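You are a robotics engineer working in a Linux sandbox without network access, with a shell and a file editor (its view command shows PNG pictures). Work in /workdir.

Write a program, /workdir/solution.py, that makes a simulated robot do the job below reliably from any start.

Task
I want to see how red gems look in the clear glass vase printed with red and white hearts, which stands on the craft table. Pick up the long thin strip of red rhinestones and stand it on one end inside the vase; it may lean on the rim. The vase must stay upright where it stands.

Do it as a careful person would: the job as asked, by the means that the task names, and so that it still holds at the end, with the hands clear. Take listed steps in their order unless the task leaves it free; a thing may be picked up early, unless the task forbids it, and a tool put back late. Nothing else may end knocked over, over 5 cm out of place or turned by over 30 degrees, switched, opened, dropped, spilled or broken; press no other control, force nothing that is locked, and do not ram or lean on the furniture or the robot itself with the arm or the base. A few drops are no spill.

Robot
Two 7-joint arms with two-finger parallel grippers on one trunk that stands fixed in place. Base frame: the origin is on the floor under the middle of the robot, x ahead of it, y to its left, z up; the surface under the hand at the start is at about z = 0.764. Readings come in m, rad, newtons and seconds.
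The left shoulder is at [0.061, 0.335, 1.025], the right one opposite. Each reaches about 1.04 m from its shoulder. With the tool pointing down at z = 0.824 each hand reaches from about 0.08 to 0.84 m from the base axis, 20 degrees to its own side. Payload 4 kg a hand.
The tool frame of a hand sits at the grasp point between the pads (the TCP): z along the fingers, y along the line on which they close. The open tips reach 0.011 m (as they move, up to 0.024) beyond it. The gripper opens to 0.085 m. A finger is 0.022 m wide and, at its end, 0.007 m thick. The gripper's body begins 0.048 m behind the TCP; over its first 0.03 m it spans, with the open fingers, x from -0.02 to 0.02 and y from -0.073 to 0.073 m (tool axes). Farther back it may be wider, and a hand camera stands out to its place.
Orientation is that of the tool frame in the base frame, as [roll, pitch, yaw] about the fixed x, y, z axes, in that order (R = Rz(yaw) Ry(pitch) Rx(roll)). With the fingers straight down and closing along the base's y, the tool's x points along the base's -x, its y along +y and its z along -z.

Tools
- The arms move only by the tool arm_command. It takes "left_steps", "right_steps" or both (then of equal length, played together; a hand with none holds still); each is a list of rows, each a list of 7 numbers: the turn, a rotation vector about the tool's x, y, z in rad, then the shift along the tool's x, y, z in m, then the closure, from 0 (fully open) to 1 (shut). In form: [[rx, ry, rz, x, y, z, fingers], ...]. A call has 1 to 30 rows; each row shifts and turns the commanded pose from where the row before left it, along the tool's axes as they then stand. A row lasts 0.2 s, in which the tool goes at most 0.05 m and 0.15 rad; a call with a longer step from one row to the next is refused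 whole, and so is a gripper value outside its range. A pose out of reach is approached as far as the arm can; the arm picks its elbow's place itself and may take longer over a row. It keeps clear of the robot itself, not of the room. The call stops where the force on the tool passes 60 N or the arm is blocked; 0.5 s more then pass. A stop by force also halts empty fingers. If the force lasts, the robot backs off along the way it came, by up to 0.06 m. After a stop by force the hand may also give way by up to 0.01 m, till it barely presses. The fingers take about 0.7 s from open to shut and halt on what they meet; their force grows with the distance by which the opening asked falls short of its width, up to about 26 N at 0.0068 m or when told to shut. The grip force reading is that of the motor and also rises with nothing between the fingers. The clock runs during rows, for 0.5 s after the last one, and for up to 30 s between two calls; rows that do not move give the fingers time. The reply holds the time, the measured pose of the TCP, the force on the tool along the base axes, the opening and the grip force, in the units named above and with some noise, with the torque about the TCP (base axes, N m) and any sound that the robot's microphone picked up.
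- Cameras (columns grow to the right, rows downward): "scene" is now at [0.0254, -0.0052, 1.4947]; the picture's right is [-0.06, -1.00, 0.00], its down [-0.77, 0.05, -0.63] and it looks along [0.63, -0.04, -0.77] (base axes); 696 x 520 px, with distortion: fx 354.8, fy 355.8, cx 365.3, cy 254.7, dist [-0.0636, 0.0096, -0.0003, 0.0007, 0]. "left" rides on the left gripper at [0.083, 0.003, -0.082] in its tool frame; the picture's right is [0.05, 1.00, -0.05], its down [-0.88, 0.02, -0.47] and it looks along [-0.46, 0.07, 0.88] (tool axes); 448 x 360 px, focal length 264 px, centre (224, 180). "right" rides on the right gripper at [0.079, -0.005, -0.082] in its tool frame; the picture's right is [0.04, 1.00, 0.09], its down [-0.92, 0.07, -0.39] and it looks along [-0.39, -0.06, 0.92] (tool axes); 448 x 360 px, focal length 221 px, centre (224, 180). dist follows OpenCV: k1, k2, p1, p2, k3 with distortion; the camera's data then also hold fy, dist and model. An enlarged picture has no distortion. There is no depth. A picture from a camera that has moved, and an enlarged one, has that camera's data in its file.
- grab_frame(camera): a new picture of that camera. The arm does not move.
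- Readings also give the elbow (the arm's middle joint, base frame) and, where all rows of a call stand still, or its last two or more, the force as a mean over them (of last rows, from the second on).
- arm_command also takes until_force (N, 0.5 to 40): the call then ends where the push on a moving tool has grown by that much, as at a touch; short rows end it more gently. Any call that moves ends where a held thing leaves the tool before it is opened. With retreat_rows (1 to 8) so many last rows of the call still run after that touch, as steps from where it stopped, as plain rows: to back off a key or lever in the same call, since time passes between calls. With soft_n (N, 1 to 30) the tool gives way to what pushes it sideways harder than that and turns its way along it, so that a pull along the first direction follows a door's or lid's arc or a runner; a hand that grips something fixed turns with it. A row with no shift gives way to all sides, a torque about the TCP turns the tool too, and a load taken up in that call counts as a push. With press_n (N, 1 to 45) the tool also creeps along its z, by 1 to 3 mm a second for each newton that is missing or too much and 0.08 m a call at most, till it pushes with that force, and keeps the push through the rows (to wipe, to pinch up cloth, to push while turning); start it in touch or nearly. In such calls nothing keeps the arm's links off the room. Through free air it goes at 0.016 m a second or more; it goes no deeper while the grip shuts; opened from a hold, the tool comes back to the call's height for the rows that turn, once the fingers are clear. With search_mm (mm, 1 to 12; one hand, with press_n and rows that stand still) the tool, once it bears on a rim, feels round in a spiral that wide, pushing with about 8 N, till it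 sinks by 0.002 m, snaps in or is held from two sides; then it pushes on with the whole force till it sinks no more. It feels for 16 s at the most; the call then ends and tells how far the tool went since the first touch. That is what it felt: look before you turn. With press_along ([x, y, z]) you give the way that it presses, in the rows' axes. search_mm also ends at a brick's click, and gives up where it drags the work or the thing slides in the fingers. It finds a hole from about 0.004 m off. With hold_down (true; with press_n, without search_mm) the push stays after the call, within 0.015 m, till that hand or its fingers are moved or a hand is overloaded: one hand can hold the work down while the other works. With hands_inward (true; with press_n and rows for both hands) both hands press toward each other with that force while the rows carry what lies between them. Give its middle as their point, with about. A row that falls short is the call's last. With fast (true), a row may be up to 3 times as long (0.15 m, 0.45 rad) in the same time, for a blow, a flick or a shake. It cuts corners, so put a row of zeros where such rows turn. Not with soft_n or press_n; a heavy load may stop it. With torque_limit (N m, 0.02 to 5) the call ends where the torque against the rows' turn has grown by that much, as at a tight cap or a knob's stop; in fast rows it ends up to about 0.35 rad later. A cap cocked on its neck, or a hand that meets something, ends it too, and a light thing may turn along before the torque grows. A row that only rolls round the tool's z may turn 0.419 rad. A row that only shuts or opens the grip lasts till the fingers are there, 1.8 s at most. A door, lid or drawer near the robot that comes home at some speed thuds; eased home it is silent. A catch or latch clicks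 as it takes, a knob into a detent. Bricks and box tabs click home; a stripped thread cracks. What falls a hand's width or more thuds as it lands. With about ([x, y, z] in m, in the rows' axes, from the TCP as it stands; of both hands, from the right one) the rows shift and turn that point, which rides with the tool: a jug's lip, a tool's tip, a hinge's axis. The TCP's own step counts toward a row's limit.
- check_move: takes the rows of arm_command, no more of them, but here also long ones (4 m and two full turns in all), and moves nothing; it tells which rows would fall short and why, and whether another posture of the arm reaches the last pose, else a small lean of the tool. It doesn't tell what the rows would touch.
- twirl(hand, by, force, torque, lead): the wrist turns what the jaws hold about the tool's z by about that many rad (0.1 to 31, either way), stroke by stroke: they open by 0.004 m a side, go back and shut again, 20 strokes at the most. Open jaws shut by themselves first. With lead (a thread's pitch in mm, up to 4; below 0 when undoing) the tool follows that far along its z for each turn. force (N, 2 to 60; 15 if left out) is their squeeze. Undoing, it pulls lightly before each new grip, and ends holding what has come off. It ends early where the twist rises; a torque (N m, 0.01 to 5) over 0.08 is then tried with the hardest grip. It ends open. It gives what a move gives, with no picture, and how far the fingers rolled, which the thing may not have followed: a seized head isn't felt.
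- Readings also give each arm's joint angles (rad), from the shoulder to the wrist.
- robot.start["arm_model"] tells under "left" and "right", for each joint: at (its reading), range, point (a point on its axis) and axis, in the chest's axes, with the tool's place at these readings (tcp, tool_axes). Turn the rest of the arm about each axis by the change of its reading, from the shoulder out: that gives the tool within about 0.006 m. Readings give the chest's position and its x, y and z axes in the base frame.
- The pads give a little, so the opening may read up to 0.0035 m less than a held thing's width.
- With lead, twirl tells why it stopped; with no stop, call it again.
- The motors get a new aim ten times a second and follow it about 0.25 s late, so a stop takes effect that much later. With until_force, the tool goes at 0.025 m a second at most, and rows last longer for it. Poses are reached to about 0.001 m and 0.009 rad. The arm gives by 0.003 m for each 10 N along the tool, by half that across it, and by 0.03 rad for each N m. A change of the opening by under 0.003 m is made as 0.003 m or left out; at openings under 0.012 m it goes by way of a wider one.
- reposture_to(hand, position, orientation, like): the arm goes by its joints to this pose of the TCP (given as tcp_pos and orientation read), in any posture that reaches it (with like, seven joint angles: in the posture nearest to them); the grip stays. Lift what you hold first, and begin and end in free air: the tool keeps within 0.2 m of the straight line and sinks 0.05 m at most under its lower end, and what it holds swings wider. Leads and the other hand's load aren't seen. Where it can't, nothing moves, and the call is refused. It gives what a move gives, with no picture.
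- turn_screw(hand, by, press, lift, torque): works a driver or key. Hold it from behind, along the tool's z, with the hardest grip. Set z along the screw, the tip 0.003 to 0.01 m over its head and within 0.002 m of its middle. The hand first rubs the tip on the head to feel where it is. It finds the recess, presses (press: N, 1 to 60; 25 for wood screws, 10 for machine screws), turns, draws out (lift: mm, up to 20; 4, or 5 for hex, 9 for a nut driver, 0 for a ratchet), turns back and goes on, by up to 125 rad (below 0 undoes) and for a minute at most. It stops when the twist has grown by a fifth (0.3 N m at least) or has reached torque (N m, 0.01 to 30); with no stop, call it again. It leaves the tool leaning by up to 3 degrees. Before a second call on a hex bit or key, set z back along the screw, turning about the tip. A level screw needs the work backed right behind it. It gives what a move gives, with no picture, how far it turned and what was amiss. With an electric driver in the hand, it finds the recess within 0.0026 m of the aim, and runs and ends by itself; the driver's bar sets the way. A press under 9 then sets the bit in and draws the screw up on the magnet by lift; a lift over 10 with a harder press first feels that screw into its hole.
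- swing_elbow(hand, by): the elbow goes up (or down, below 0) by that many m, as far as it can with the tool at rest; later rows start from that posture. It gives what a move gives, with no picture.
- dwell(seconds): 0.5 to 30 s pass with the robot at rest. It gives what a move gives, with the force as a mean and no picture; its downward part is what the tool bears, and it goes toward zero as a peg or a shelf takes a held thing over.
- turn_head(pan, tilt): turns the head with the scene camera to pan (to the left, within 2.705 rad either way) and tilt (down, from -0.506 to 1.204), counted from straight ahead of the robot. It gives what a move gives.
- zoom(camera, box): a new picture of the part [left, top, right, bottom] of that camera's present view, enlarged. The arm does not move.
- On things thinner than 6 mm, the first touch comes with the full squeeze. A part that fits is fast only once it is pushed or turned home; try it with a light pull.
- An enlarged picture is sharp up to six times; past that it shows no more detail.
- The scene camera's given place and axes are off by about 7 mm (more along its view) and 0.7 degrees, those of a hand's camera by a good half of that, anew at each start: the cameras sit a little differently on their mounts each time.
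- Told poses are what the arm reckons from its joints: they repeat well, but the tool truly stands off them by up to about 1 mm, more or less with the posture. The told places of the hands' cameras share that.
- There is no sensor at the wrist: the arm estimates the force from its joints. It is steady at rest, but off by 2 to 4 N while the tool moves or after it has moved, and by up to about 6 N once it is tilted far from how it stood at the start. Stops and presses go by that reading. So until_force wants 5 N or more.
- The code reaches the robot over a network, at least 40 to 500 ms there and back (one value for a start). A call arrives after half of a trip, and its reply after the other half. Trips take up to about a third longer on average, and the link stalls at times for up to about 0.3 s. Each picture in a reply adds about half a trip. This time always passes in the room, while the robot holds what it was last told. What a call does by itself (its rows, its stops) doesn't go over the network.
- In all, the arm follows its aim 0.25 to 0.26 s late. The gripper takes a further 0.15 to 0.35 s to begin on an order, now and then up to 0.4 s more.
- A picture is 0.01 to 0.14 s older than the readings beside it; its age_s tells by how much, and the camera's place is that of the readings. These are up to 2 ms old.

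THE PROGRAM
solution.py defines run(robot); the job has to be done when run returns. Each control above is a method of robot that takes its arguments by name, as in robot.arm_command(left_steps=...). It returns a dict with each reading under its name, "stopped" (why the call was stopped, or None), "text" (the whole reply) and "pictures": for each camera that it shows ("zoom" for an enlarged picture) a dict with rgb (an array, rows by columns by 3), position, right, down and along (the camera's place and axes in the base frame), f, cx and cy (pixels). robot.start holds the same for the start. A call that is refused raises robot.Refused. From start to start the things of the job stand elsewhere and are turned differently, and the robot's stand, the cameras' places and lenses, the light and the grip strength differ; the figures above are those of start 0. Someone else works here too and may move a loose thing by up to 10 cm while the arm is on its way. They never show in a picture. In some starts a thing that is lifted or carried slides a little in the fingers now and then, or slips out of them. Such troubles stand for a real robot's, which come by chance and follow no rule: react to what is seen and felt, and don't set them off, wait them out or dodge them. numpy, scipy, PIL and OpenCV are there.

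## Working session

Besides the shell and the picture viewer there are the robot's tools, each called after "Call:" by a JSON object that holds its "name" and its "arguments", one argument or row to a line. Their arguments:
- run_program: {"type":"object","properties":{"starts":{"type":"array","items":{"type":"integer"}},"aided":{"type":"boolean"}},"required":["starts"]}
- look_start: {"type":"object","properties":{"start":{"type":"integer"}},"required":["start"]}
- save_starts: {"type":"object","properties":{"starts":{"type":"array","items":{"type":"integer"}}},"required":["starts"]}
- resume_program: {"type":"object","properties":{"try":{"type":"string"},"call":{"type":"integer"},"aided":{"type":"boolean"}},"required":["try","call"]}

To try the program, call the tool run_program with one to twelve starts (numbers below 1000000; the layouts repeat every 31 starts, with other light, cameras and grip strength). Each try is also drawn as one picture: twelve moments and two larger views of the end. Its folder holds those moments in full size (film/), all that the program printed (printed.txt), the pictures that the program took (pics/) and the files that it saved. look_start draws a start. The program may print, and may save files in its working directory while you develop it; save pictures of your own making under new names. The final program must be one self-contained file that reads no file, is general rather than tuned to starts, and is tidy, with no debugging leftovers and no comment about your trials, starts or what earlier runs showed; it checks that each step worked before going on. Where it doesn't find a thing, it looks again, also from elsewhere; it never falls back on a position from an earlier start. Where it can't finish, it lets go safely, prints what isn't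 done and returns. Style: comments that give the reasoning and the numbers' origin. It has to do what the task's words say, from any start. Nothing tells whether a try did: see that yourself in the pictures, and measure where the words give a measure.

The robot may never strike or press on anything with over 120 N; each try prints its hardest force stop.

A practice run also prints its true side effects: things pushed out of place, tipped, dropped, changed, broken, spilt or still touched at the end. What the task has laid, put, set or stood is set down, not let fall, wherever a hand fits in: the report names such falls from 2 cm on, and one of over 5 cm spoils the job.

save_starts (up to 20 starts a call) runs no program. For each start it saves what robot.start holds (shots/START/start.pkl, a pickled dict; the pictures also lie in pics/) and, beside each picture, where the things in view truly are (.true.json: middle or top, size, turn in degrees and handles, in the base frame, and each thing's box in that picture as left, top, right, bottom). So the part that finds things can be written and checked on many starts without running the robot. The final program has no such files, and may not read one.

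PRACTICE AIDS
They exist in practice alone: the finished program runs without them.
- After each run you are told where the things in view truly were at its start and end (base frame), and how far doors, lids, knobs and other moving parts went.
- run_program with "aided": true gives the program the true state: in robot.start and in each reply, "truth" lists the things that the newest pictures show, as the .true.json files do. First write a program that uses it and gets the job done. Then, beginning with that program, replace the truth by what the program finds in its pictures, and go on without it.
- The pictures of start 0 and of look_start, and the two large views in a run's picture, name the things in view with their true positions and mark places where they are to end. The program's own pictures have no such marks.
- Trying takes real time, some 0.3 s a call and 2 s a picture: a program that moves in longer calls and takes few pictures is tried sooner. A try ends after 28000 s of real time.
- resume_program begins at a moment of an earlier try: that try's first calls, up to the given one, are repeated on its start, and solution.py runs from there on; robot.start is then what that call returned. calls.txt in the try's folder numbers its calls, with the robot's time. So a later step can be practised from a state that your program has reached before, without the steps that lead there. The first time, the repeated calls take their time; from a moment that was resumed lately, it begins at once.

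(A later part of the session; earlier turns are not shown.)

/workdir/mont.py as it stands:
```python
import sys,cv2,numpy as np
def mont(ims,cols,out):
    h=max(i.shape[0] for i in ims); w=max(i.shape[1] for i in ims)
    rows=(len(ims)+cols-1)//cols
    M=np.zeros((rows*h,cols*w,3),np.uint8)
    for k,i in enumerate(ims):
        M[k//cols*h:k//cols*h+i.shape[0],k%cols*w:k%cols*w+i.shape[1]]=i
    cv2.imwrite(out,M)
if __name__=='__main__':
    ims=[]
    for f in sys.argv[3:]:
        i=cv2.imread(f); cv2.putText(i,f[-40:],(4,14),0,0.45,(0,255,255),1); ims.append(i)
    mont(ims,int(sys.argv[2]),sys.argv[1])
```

View /workdir/pics/m0.png

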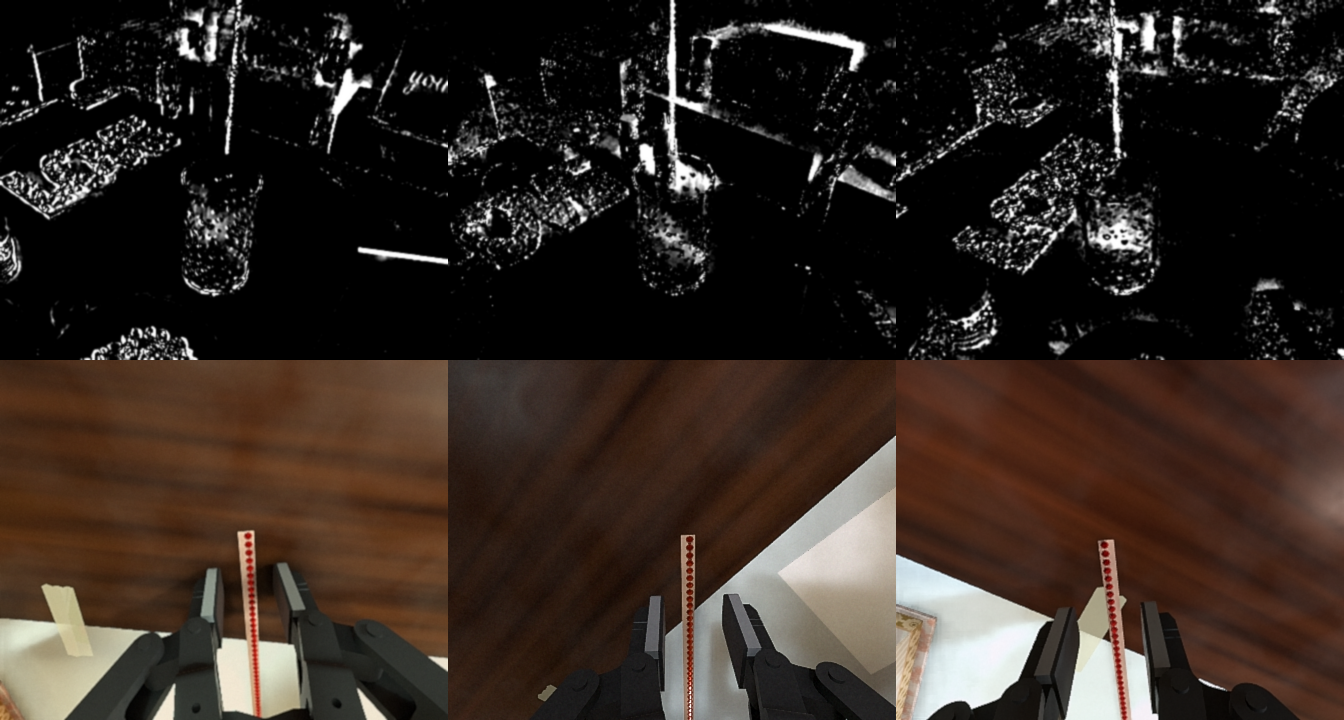

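```bash
cd /workdir && ls . dev && cat dev/p1_vision.py
```

```text
.:
dev
mont.py
pics
runs
shots
solution.py
start0

dev:
aided.py
base.py
data.py
p1_vision.py
t.py
test_s.py
test_v.py
"""Stand the rhinestone strip on one end inside the heart-print vase.

The right hand pinches the strip by its edges near one end, swings it round,
tips the wrist up so that it hangs, and lowers it into the vase. The left hand
only lends its camera: it watches the vase and the hanging strip from the side.
Lengths are in m, angles in rad, forces in N.
"""
import cv2
import numpy as np
from scipy.optimize import least_squares
from scipy.spatial.transform import Rotation

UP = np.array([0.0, 0.0, 1.0])

# Sizes of the two things.
STRIP_LENGTH, STRIP_WIDTH, STRIP_THICKNESS = 0.26, 0.008, 0.003
VASE_RADIUS, VASE_HEIGHT, VASE_FLOOR = 0.0425, 0.146, 0.012

#CONSTANTS

# ---------------------------------------------------------------- geometry

def unit(v):
    return np.asarray(v, float) / np.linalg.norm(v)


def level(v):
    """The horizontal unit vector along v."""
    return unit([v[0], v[1], 0.0])


def heading(angle):
    """Horizontal unit vector(s) at this angle from the base's x."""
    return np.stack([np.cos(angle), np.sin(angle), np.zeros_like(angle)], -1)


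def at_height(point, z):
    return np.array([point[0], point[1], z])


def turn(vector):
    return Rotation.from_rotvec(vector).as_matrix()


def turn_between(a, b):
    """Rotation vector, in a's axes, that takes the axes a to the axes b."""
    return Rotation.from_matrix(a.T @ b).as_rotvec()


def axes_from(x, z):
    return np.column_stack([x, np.cross(z, x), z])


def square(centre, radius, step):
    """A level grid of points round centre; x grows by column, y by row."""
    ticks = np.arange(-round(radius / step), round(radius / step) + 1) * step
    x, y = np.meshgrid(ticks, ticks)
    return np.asarray(centre) + np.stack([x, y, np.zeros_like(x)], -1)


def project(picture, points):
    """Pixels (column, row) of base-frame points."""
    rays = np.asarray(points, float) - picture["position"]
    depth = np.maximum(rays @ picture["along"], 1e-3)
    # Clipped to just outside any view, where the distortion model still holds.
    x = np.clip(rays @ picture["right"] / depth, -2, 2)
    y = np.clip(rays @ picture["down"] / depth, -2, 2)
    if picture.get("dist") is not None:
        k1, k2, p1, p2, k3 = picture["dist"]
        r2 = x * x + y * y
        gain = 1 + r2 * (k1 + r2 * (k2 + r2 * k3))
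        x, y = (x * gain + 2 * p1 * x * y + p2 * (r2 + 2 * x * x),
                y * gain + 2 * p2 * x * y + p1 * (r2 + 2 * y * y))
    return np.stack([picture["cx"] + picture["f"] * x,
                     picture["cy"] + picture.get("fy", picture["f"]) * y], -1)


# ------------------------------------------------------------------ vision
# Colours are compared as logarithms: a difference is then a ratio, which
# exposure and colour cast leave alone.

def log_colour(picture):
    # The offset keeps the grain of dark parts from counting as contrast.
    return np.log(picture["rgb"].astype(np.float32) + 12)


def ramp(value, low, high):
    return np.clip((value - low) / (high - low), 0, 1)


def sample(picture, image, points):
    """Values of image (made from picture) at a 2-D array of points; 0 outside."""
    pixels = (project(picture, points) - 0.5).astype(np.float32)
    return cv2.remap(image, pixels, None, cv2.INTER_LINEAR)


def in_view(picture, points):
    rows, columns = picture["rgb"].shape[:2]
    pixels = project(picture, points)
    return np.all((pixels > 1) & (pixels < [columns - 1, rows - 1]), -1)


def pixels_per_metre(picture, point):
    return picture["f"] / np.linalg.norm(point - picture["position"])


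def disc(diameter):
    size = max(3, int(diameter) | 1)
    return cv2.getStructuringElement(cv2.MORPH_ELLIPSE, (size, size))


def strip_likeness(plan, seen, step):
    """0 to 1 for each cell of a top view: does the strip run along its row here?

    On paper the strip is redder than both its sides, on dark wood it is
    brighter than both and still reddish. That holds for either face of it.
    """
    plan = cv2.blur(plan, (int(0.006 / step) | 1, int(0.004 / step) | 1))
    gap = round(1.25 * STRIP_WIDTH / step)
    one, other = (plan - np.roll(plan, by, 0) for by in (gap, -gap))
    redder = np.minimum(one[..., 0] - one[..., 1], other[..., 0] - other[..., 1])
    brighter = np.minimum(one[..., 0], other[..., 0])
    reddish = ramp(plan[..., 0] - plan[..., 1], 0.02, 0.12)
    likeness = np.maximum(ramp(redder, 0.04, 0.14), ramp(brighter, 0.15, 0.4) * reddish)
    # The trim of a box is a red line too, but its two sides differ.
    sides_differ = ramp(np.sqrt(np.square(one - other) @ np.ones(3, np.float32)), 0.25, 0.6)
    seen = seen & np.roll(seen, gap, 0) & np.roll(seen, -gap, 0)
    return (likeness * (1 - 0.5 * sides_differ) * seen).astype(np.float32)


def best_bar(picture, centre, radius, step, angles, length, far_end):
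    """Best match of a strip lying level near centre: score, its end, its direction.

    The pattern is a line of this length that stops at its first end (and, with
    far_end, at the other) and has no like lines beside it, as a print has.
    """
    points = square(centre, radius, step)
    plan = sample(picture, log_colour(picture), points)
    seen = cv2.erode(in_view(picture, points).astype(np.uint8), disc(5))
    size, middle = plan.shape[1::-1], len(plan) // 2
    cells, margin = round(length / step), round(0.02 / step)
    beyond = np.full(margin, -0.25 / margin)
    along = np.r_[beyond, np.full(cells, 1 / cells), beyond * far_end]
    across = -1.0 * (np.abs(np.arange(-margin, margin + 1)) > margin / 2) / margin
    across[margin] = 1
    best = (-1.0, None, None)
    for angle in angles:
        spin = cv2.getRotationMatrix2D((middle, middle), np.degrees(angle), 1)
        likeness = strip_likeness(cv2.warpAffine(plan, spin, size),
                                  cv2.warpAffine(seen, spin, size, flags=cv2.INTER_NEAREST), step)
        # Smoothing across the line puts the peak on its middle.
        likeness = cv2.GaussianBlur(likeness, (1, 0), 0.0015 / step)
        score = cv2.sepFilter2D(likeness, -1, along, across, anchor=(margin, margin),
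                                borderType=cv2.BORDER_CONSTANT)
        _, top, _, (column, row) = cv2.minMaxLoc(score)
        if top > best[0]:
            direction = heading(angle)
            offset = (column - middle) * direction + (row - middle) * np.cross(UP, direction)
            best = (top, centre + step * offset, direction)
    return best


def find_strip(picture, table, centre, radius):
    """Score and the two ends of the whole strip lying on the table."""
    # Steps of 1.5 degrees leave the ends within 2 mm of the line.
    score, end, direction = best_bar(picture, at_height(centre, table + STRIP_THICKNESS / 2),
                                     radius, 0.002, np.radians(np.arange(-90, 90, 1.5)),
                                     STRIP_LENGTH, True)
    return score, np.array([end, end + STRIP_LENGTH * direction])


def find_strip_end(picture, table, end, direction):
    """Score, end and direction from a close view, which shows only the first 0.1 m."""
    angles = np.arctan2(direction[1], direction[0]) + np.radians(np.arange(-8, 8.1, 0.5))
    return best_bar(picture, at_height(end + 0.05 * direction, table + STRIP_THICKNESS / 2),
                    0.11, 0.001, angles, 0.1, False)


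def heart_density(picture, near):
    """0 to 1 for each pixel: are there small red marks on a colourless ground?"""
    colour, scale = log_colour(picture), pixels_per_metre(picture, near)
    pale = (np.ptp(colour, axis=2) < 0.25) & (colour[..., 1] > np.median(colour[..., 1]))
    if pale.any():
        colour = colour - np.median(colour[pale], axis=0)
    redness = cv2.GaussianBlur(colour[..., 0] - colour[..., 1], (0, 0), 0.7)
    # A heart is about 7 mm wide, so a disc of 12 mm leaves only what is behind it.
    ground = cv2.morphologyEx(redness, cv2.MORPH_OPEN, disc(0.012 * scale))
    hearts = ramp(redness - ground, 0.15, 0.35) * (1 - ramp(ground, 0.08, 0.2))
    return ramp(cv2.GaussianBlur(hearts, (0, 0), 0.005 * scale), 0.01, 0.1)


def find_hearts(picture, centre, radius):
    """Score and foot of the vase-sized patch of hearts that has none round it."""
    feet = square(centre, radius, 0.005).reshape(-1, 1, 3)
    sideways = np.cross(UP, feet - picture["position"])
    sideways /= np.linalg.norm(sideways, axis=-1, keepdims=True)
    density = heart_density(picture, centre)

    def mean_over(offsets, heights):
        offset, height = (grid.reshape(-1, 1) for grid in np.meshgrid(offsets, heights))
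        return sample(picture, density, feet + offset * sideways + height * UP).mean(1)

    body = np.linspace(0.01, 0.7 * VASE_HEIGHT, 8)
    width = np.linspace(-0.75, 0.75, 7) * VASE_RADIUS
    clear = VASE_RADIUS + np.array([0.012, 0.022])
    around = mean_over(clear, body) + mean_over(-clear, body) + mean_over(width, -clear)
    score = mean_over(width, body) - around / 2
    return score.max(), feet[score.argmax(), 0]


def fit_vase_outline(picture, foot):
    """Score and foot of the cylinder, near foot, whose outline lies on the picture's edges."""
    grey = cv2.GaussianBlur(log_colour(picture).mean(2), (0, 0), 0.6)
    dx, dy = (cv2.Scharr(grey, -1, *order, scale=1 / 32) for order in ((1, 0), (0, 1)))
    # Edge directions as doubled angles: glass shows bright and dark edges alike.
    strength = dx * dx + dy * dy + 0.02 ** 2
    edges = cv2.GaussianBlur(np.dstack([dx * dx - dy * dy, 2 * dx * dy]) / strength[..., None],
                             (0, 0), 0.8)
    toward = np.arctan2(*(picture["position"] - foot)[1::-1])
    wall = np.linspace(0.025, VASE_HEIGHT, 16)[:, None] * UP
    # The middle of the rim's glass, the near edge of the narrower foot, both walls.
    curves = [(VASE_RADIUS - 0.0015) * heading(np.linspace(0, 2 * np.pi, 61)) + VASE_HEIGHT * UP,
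              (VASE_RADIUS - 0.004) * heading(toward + np.linspace(-1, 1, 21)) + 0.002 * UP,
              VASE_RADIUS * heading(toward + np.pi / 2) + wall,
              VASE_RADIUS * heading(toward - np.pi / 2) + wall]
    points = np.vstack([(curve[1:] + curve[:-1]) / 2 for curve in curves])
    tangents = np.vstack([np.diff(project(picture, foot + curve), axis=0) for curve in curves])
    doubled = 2 * np.arctan2(tangents[:, 0], -tangents[:, 1])
    feet = square(foot, 0.04, 0.001).reshape(-1, 1, 3)
    found = sample(picture, edges, feet + points)
    score = (found[..., 0] * np.cos(doubled) + found[..., 1] * np.sin(doubled)).mean(1)
    return score.max(), feet[score.argmax(), 0]


def thin_change(picture, before, near):
    """0 to 1 for each pixel: has something thin come into this unmoved view?"""
    scale = pixels_per_metre(picture, near)
    change = cv2.GaussianBlur(log_colour(picture) - log_colour(before), (0, 0), 0.8)
    change = np.linalg.norm(change - np.median(change, axis=(0, 1)), axis=2)
    # Shadows and the hand are wider than twice the strip, and drop out here.
    change = cv2.morphologyEx(change, cv2.MORPH_TOPHAT, disc(2 * STRIP_WIDTH * scale))
    return cv2.GaussianBlur(ramp(change, 0.08, 0.25), (0, 0), 0.8)


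def find_hanging_tip(picture, before, pinch, axes, length):
    """Score and free end of the held strip, which is thought to hang by length.

    Between flat pads it can only slide along or swing in the tool's x-z plane,
    so one view from the side fixes it. The offsets allow for the camera's error.
    """
    change = thin_change(picture, before, pinch)
    offset, swing = (grid.reshape(-1, 1, 1) for grid in np.meshgrid(
        np.arange(-0.015, 0.0151, 0.001), np.arange(-0.7, 0.701, 0.005)))
    run = np.arange(0.03, STRIP_LENGTH + 0.01, 0.001)
    lines = (pinch + offset * axes[:, 2]
             + run[:, None] * (np.sin(swing) * axes[:, 2] - np.cos(swing) * axes[:, 0]))
    found, seen = sample(picture, change, lines), in_view(picture, lines)
    # The sum grows along the strip and falls past it, so it peaks at the tip.
    total = np.cumsum((found - 0.4) * seen, axis=1)
    line, last = np.unravel_index(total.argmax(), total.shape)
    return total[line, last] * 0.001 / 0.6, lines[line, last]


def standing_score(picture, before, vase):
    """The share of the best line from the vase's floor out through its mouth that is new."""
    ring = (VASE_RADIUS - 0.005) * heading(np.linspace(0, 2 * np.pi, 72, endpoint=False))
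    feet = square(vase + VASE_FLOOR * UP, VASE_RADIUS, 0.005).reshape(-1, 1, 3)
    directions = (vase + VASE_HEIGHT * UP + ring - feet).reshape(-1, 1, 3)
    directions /= np.linalg.norm(directions, axis=-1, keepdims=True)
    lines = (np.repeat(feet, len(ring), 0)
             + np.linspace(0.02, STRIP_LENGTH - 0.02, 45)[:, None] * directions)
    return sample(picture, thin_change(picture, before, vase), lines).mean(1).max()
```

```bash
cd /workdir && cat dev/base.py dev/aided.py dev/data.py
```

```text
import numpy as np, cv2
from scipy.optimize import least_squares
from scipy.spatial.transform import Rotation as Rot
np.set_printoptions(precision=4, suppress=True, linewidth=160)
UP=np.array([0,0,1.])
def unit(v): v=np.asarray(v,float); return v/np.linalg.norm(v)
def rot(v): return Rot.from_rotvec(v).as_matrix()
def level(v): return unit([v[0],v[1],0])
def project(p,X):
    d=np.asarray(X,float)-p['position']
    z=np.maximum(d@p['along'],1e-3); x=d@p['right']/z; y=d@p['down']/z
    if p.get('dist') is not None:
        k1,k2,p1,p2,k3=p['dist']; r=x*x+y*y; g=1+r*(k1+r*(k2+r*k3))
        x,y=x*g+2*p1*x*y+p2*(r+2*x*x), y*g+p1*(r+2*y*y)+2*p2*x*y
    return np.stack([p['cx']+p['f']*x,p['cy']+p.get('fy',p['f'])*y],-1)
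def frame(x,z): x=unit(x); z=unit(z); return np.column_stack([x,np.cross(z,x),z])
class R:
    def __init__(s,robot):
        s.r=robot; s.s=robot.start; s.g={'left':0,'right':0}; s.model=robot.start['arm_model']; s.aim={}
        s.chest=np.array(s.s['chest position']); s.pics=dict(robot.start['pictures'])
    def pose(s,h): return np.array(s.s[h+'_tcp_pos']), Rot.from_euler('xyz',s.s[h+'_orientation']).as_matrix()
    def cmd(s,h):
        p,Rm=s.pose(h)
        if h in s.aim:
            a,b=s.aim[h]
            if np.linalg.norm(a-p)<.003 and Rot.from_matrix(b.T@Rm).magnitude()<.02: return a,b
        return p,Rm
    def fk(s,h,q):
        m=s.model[h]; p=np.array(m['tcp']); A=np.array(m['tool_axes']).T
        turns=rot(np.array(m['axis'])*(np.array(q)-m['at'])[:,None])
        for T,o in zip(turns[::-1],np.array(m['point'])[::-1]):
            p=o+T@(p-o); A=T@A
        return p+s.chest,A
    def ik(s,h,p,A):
        lo,hi=np.array(s.model[h]['range']).T; lo=lo+.15; hi=hi-.15; lo[6]+=.2; hi[6]-=.2
        def res(q):
            a,B=s.fk(h,q); return np.r_[a-p,.3*Rot.from_matrix(A.T@B).as_rotvec(),.004*q[2],.001*q[4]]
        best=min((least_squares(res,[0,.5,0,1.3,0,q6,q7],bounds=(lo,hi),max_nfev=60) for q6,q7 in ((1,-2.4),(1,0),(1,2.4),(-.7,0))),key=lambda f:f.cost)
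        return best.x,np.linalg.norm(best.fun[:6])
    def show(s,h,tag=''):
        print(tag,s.s['time'],s.s['stopped'],s.s[h+'_tcp_pos'],'F',s.s[h+'_contact_force'],'w',s.s[h+'_grip_width'],s.s[h+'_grasp_force'],'q',s.s[h+'_joint angles'],'e',s.s[h+'_elbow'],[l for l in s.s['text'].split('\n') if not l.startswith(('left','right','time','chest','head','stopped'))])
    def truth(s,o=None):
        o=o or s.s
        for t in o.get('truth',[]):
            if t['name'] in('rhinestone strip','heart print vase'): print('     T',t['name'][:6],t['centre'],t.get('yaw'),t.get('tilt'),t.get('foot_top_z')); s.T[t['name'][0]]=t
    T={}
    def repose(s,h,p,A,tag=''):
        q,e=s.ik(h,p,A); print('ik',q,e)
        s.s=s.r.reposture_to(hand=h,position=p.tolist(),orientation=Rot.from_matrix(A).as_euler('xyz').tolist(),like=q.tolist()); s.aim[h]=(p,A); s.show(h,tag)
    def rows(s,h,rows,**k):
        for i in range(0,len(rows),30):
            s.s=s.r.arm_command(**{h+'_steps':[list(map(float,r)) for r in rows[i:i+30]]},**k)
            if s.s['stopped']: break
    def follow(s,h,path,step=.04,turn=.13,tag='',**k):
        P=[path(t) for t in np.linspace(0,1,21)]
        n=int(np.ceil(20*max(max(np.linalg.norm(b[0]-a[0])/step,Rot.from_matrix(a[1].T@b[1]).magnitude()/turn) for a,b in zip(P,P[1:]))+1e-6))
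        P=[path(t) for t in np.linspace(0,1,n+1)]
        rows=[[*Rot.from_matrix(a[1].T@b[1]).as_rotvec(),*(a[1].T@(b[0]-a[0])),s.g[h]] for a,b in zip(P,P[1:])]
        s.rows(h,rows,**k); s.aim[h]=P[-1]
        if s.s['stopped']: del s.aim[h]
        s.show(h,tag); p,Rr=s.pose(h); print('    err',p-P[-1][0],Rot.from_matrix(P[-1][1].T@Rr).as_rotvec())
    def move(s,h,p1,R1=None,**k):
        p0,R0=s.cmd(h); R1=R0 if R1 is None else R1; w=Rot.from_matrix(R0.T@R1).as_rotvec()
        s.follow(h,lambda t:(p0+t*(p1-p0),R0@rot(w*t)),**k)
    def grip(s,h,w):
        s.g[h]=1-w/.085; s.rows(h,[[0]*6+[s.g[h]]]*2); s.show(h,'grip')
    def grab(s,cam):
        o=s.r.grab_frame(camera=cam); s.pics[cam]=o['pictures'][cam]; s.truth(o); return s.pics[cam]
    def zoom(s,cam,X,k):
        pic=s.pics[cam]; H,W=pic['rgb'].shape[:2]; half=np.array([W,H])/k/2; c=np.clip(project(pic,X),half,[W,H]-half)
        o=s.r.zoom(camera=cam,box=[int(round(v)) for v in (*(c-half),*(c+half))]); s.truth(o); return o['pictures']['zoom']
import json,builtins
LOG=open('log.txt','w'); DATA=[]
def print(*a,**k): builtins.print(*a,file=LOG,flush=True,**k)
def run(robot):
    try: main(robot)
    finally:
        import pickle; pickle.dump(DATA,open('data.pkl','wb'))
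def main(robot):
    r=R(robot); r.truth(); T=r.T
    def keep(tag,pic):
        DATA.append(dict(tag=tag,pic=pic,T=json.loads(json.dumps(T)),right=r.pose('right'),z0=z0))
        p,A=r.pose('right'); print('PIC',tag,'in hand',np.round(1000*A.T@(np.array(T['r']['centre'])-p),1),T['r']['tilt'],'vase',T['h']['centre'],'w',r.s['right_grip_width'],r.s['right_grasp_force'])
    def strip():
        st=T['r']; c=np.array(st['centre']); a=np.radians(st['yaw']); d=np.array([np.cos(a),np.sin(a),0]); d*=np.sign(d[0]); return c,d
    z0=T['r']['foot_top_z'][0]
    vase=lambda: np.array([*T['h']['centre'][:2],z0])
    P=robot.start['pictures']
    for k in P: keep('start_'+k,P[k])
    keep('vase_scene',r.zoom('scene',[.88,-.03,z0+.05],1200/P['scene']['f']))
    p,Rl=r.pose('left'); off=Rl.T@(P['left']['position']-p); al=Rl.T@P['left']['along']
    v=vase(); cam=v+np.array([-.20,.30,.40]); look=unit(v+UP*.14-cam)
    R1=Rot.align_vectors([look,unit(np.cross(look,UP))],[al,[0,1,0]],weights=[100,1])[0].as_matrix()
    r.repose('left',cam-R1@off,R1,'observer')
    keep('vase_left',r.grab('left')); keep('vase_leftzoom',r.zoom('left',v+UP*.14,420/P['left']['f'])); v0=v
    c,d=strip(); g=c-d*.1; Rg=frame(-d,-UP); sh=np.array([.06,-.335,0])
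    hv=sh+level(g-sh)*.45; hv[2]=z0+.33
    r.repose('right',hv,Rg,'high'); keep('high',r.grab('right'))
    r.move('right',g+UP*.14,Rg,tag='hover'); keep('hover',r.grab('right'))
    r.g['right']=1-.03/.085
    for i in range(5):
        c,d=strip(); g1=c-d*.1; Rg=frame(-d,-UP)
        if i and np.linalg.norm(g1-g)<.003: break
        g=g1; r.move('right',g+UP*.05,Rg,tag='low'); keep('low',r.grab('right'))
    r.move('right',g+UP*.005,Rg,step=.002,until_force=6,tag='touch'); keep('touch',r.grab('right'))
    ask=.0075
    for i in range(8):
        r.grip('right',ask); f=r.s['right_grasp_force']; print('GRIP',ask,f,r.s['right_grip_width'])
        if 1.5<f<7.5: break
        ask+=.0001 if f>5 else -.0001
        r.grip('right',.013)
    keep('gripped',r.grab('right'))
    p,A=r.cmd('right')
    r.move('right',p+UP*.1,step=.02,tag='lift'); keep('lifted',r.grab('right'))
    h=level(vase()-sh)
    p,A=r.cmd('right'); q7=r.s['right_joint angles'][6]
    phi=Rot.from_matrix(A.T@frame(h,-UP)).as_rotvec()[2]; phi=min((phi+k*2*np.pi for k in(-1,0,1)),key=lambda a:abs(q7-a))
    mid=np.array([-.1,0,0]); c0=p+A@mid; c1=np.array([.5,-.1,p[2]])
    r.move('right',p+c1-c0,step=.025,tag='back') if c0[0]>.5 else None
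    p,A=r.cmd('right'); c0=p+A@mid
    r.follow('right',lambda t:(c0+t*(c1-c0)-A@rot([0,0,phi*t])@mid,A@rot([0,0,phi*t])),tag='yaw',step=.025); keep('yawed',r.grab('right'))
    if r.s['stopped']: keep('lost_scene',r.grab('scene')); return
    Rv=frame(UP,h); tip=np.array([-.23,0,.023])
    r.move('right',vase()-h*.15+UP*.175-Rv@tip,Rv,step=.025,turn=.1,tag='erect')
    keep('erect',r.grab('right'))
    for i in range(4):
        if i and np.linalg.norm(v-vase())<.003: break
        v=vase(); r.move('right',v+UP*.175-Rv@tip,Rv,step=.025,tag='over')
        keep('over_leftzoom',r.zoom('left',v0+UP*.14,420/P['left']['f']))
    side=np.cross(UP,h); Rl=rot(-h*.24)@Rv
    r.move('right',v+UP*.08-Rv@tip,Rv,step=.015,tag='in')
    r.move('right',v-side*.012+UP*.025-Rl@tip,Rl,step=.012,tag='lean')
    p,A=r.cmd('right')
    r.move('right',p-UP*.013,step=.003,until_force=6,tag='floor'); keep('floor_leftzoom',r.zoom('left',v0+UP*.14,420/P['left']['f']))
    p,A=r.pose('right')
    r.grip('right',.085)
    r.move('right',p-h*.12+UP*.04,step=.02,tag='away')
    keep('end_leftzoom',r.zoom('left',v0+UP*.14,420/P['left']['f'])); keep('end_right',r.grab('right'))
import pickle,glob,cv2,sys,numpy as np
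sys.path.insert(0,'/workdir')
from mont import mont
def load(tags,pat='runs/009_*'):
    for d in sorted(glob.glob('/workdir/'+pat),key=lambda s:int(s.split('start')[-1])):
        for e in pickle.load(open(d+'/data.pkl','rb')):
            if e['tag'] in tags: e['run']=d.split('start')[-1]; yield e
def bgr(p): return np.ascontiguousarray(p['rgb'][...,::-1])
```

```bash
cd /workdir && cat dev/test_v.py dev/test_s.py; ls runs | head -100; ls runs/009_start1 runs/009_start1/pics
```

```text
import sys,time; sys.path.insert(0,'/workdir/dev')
from data import *; from p1_vision import *
np.set_printoptions(precision=1,suppress=True)
pat=sys.argv[1] if len(sys.argv)>1 else 'runs/009_*'
last=None
for e in load(['vase_scene','vase_leftzoom','over_leftzoom','end_leftzoom'],pat):
    if e['run']!=last: print('\n'+e['run'],end=': '); last=e['run']
    v=np.array([*e['T']['h']['centre'][:2],e['z0']]); p=e['pic']
    c,rad=(np.array([.88,-.03,e['z0']]),.35) if e['tag']=='vase_scene' else (v,.15)
    if e['tag']!='end_leftzoom':
        s,f=find_hearts(p,c,rad); s2,f2=fit_vase_outline(p,f)
        print('%.2f %.2f'%(s,s2),1000*(f-v)[:2].round(3),1000*(f2-v)[:2],end=' | ')
    if e['tag']=='vase_leftzoom': bg=p
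    if e['tag']=='over_leftzoom':
        a,A=e['right']; s,t=find_hanging_tip(p,bg,a+A[:,2]*.023,A,.23); print('tip %.3f'%s,1000*(t-(np.array(e['T']['r']['centre'])-.13*UP)),'neg %.2f'%standing_score(p,bg,v),end=' | '); ov=p
    if e['tag']=='end_leftzoom': print('stand %.2f %.2f'%(standing_score(p,bg,v),standing_score(p,ov,v)),end='')
import sys,time; sys.path.insert(0,'/workdir/dev')
from data import *; from p1_vision import *
np.set_printoptions(precision=1,suppress=True)
pat=sys.argv[1] if len(sys.argv)>1 else 'runs/009_*'
last=None
for e in load(['start_scene','start_right','start_left','high','hover','low','touch'],pat):
    if e['run']!=last: print('\n'+e['run'],end=': '); last=e['run']
    st=e['T']['r']; c=np.array(st['centre']); d=heading(np.radians(st['yaw'])); d*=np.sign(d[0]); n=np.cross(UP,d); p=e['pic']
    if e['tag'] in('low','touch'):
        s,end,dd=find_strip_end(p,e['z0'],c-.13*d,d); er=end-(c-.13*d)
    else:
        s,E=find_strip(p,e['z0'],*((c,.25) if e['tag']=='hover' else ([.7,-.05],.45))); er=E.mean(0)-c; dd=unit(E[1]-E[0])
    print(e['tag'][-5:],'%.2f (%d %d %.1f)'%(s,1000*er@d,1000*er@n,np.degrees(dd@n)),end=' | ')
002_start0
003_start0
003_start3
004_start0
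005_start0
006_start0
007_start0
007_start1
007_start4
007_start5
008_start1
008_start13
008_start4
008_start7
009_start1
009_start11
009_start12
009_start14
009_start15
009_start2
009_start3
009_start4
009_start5
009_start6
009_start8
009_start9
runs/009_start1:
calls.txt
data.pkl
film
film.png
log.txt
pics
printed.txt
solution.py

runs/009_start1/pics:
000_left.json
000_left.png
000_right.json
000_right.png
000_scene.json
000_scene.png
001_zoom.json
001_zoom.png
004_left.json
004_left.png
005_zoom.json
005_zoom.png
007_right.json
007_right.png
009_right.json
009_right.png
012_right.json
012_right.png
014_right.json
014_right.png
024_right.json
024_right.png
026_right.json
026_right.png
030_right.json
030_right.png
033_right.json
033_right.png
036_zoom.json
036_zoom.png
041_zoom.json
041_zoom.png
044_zoom.json
044_zoom.png
045_right.json
045_right.png
```

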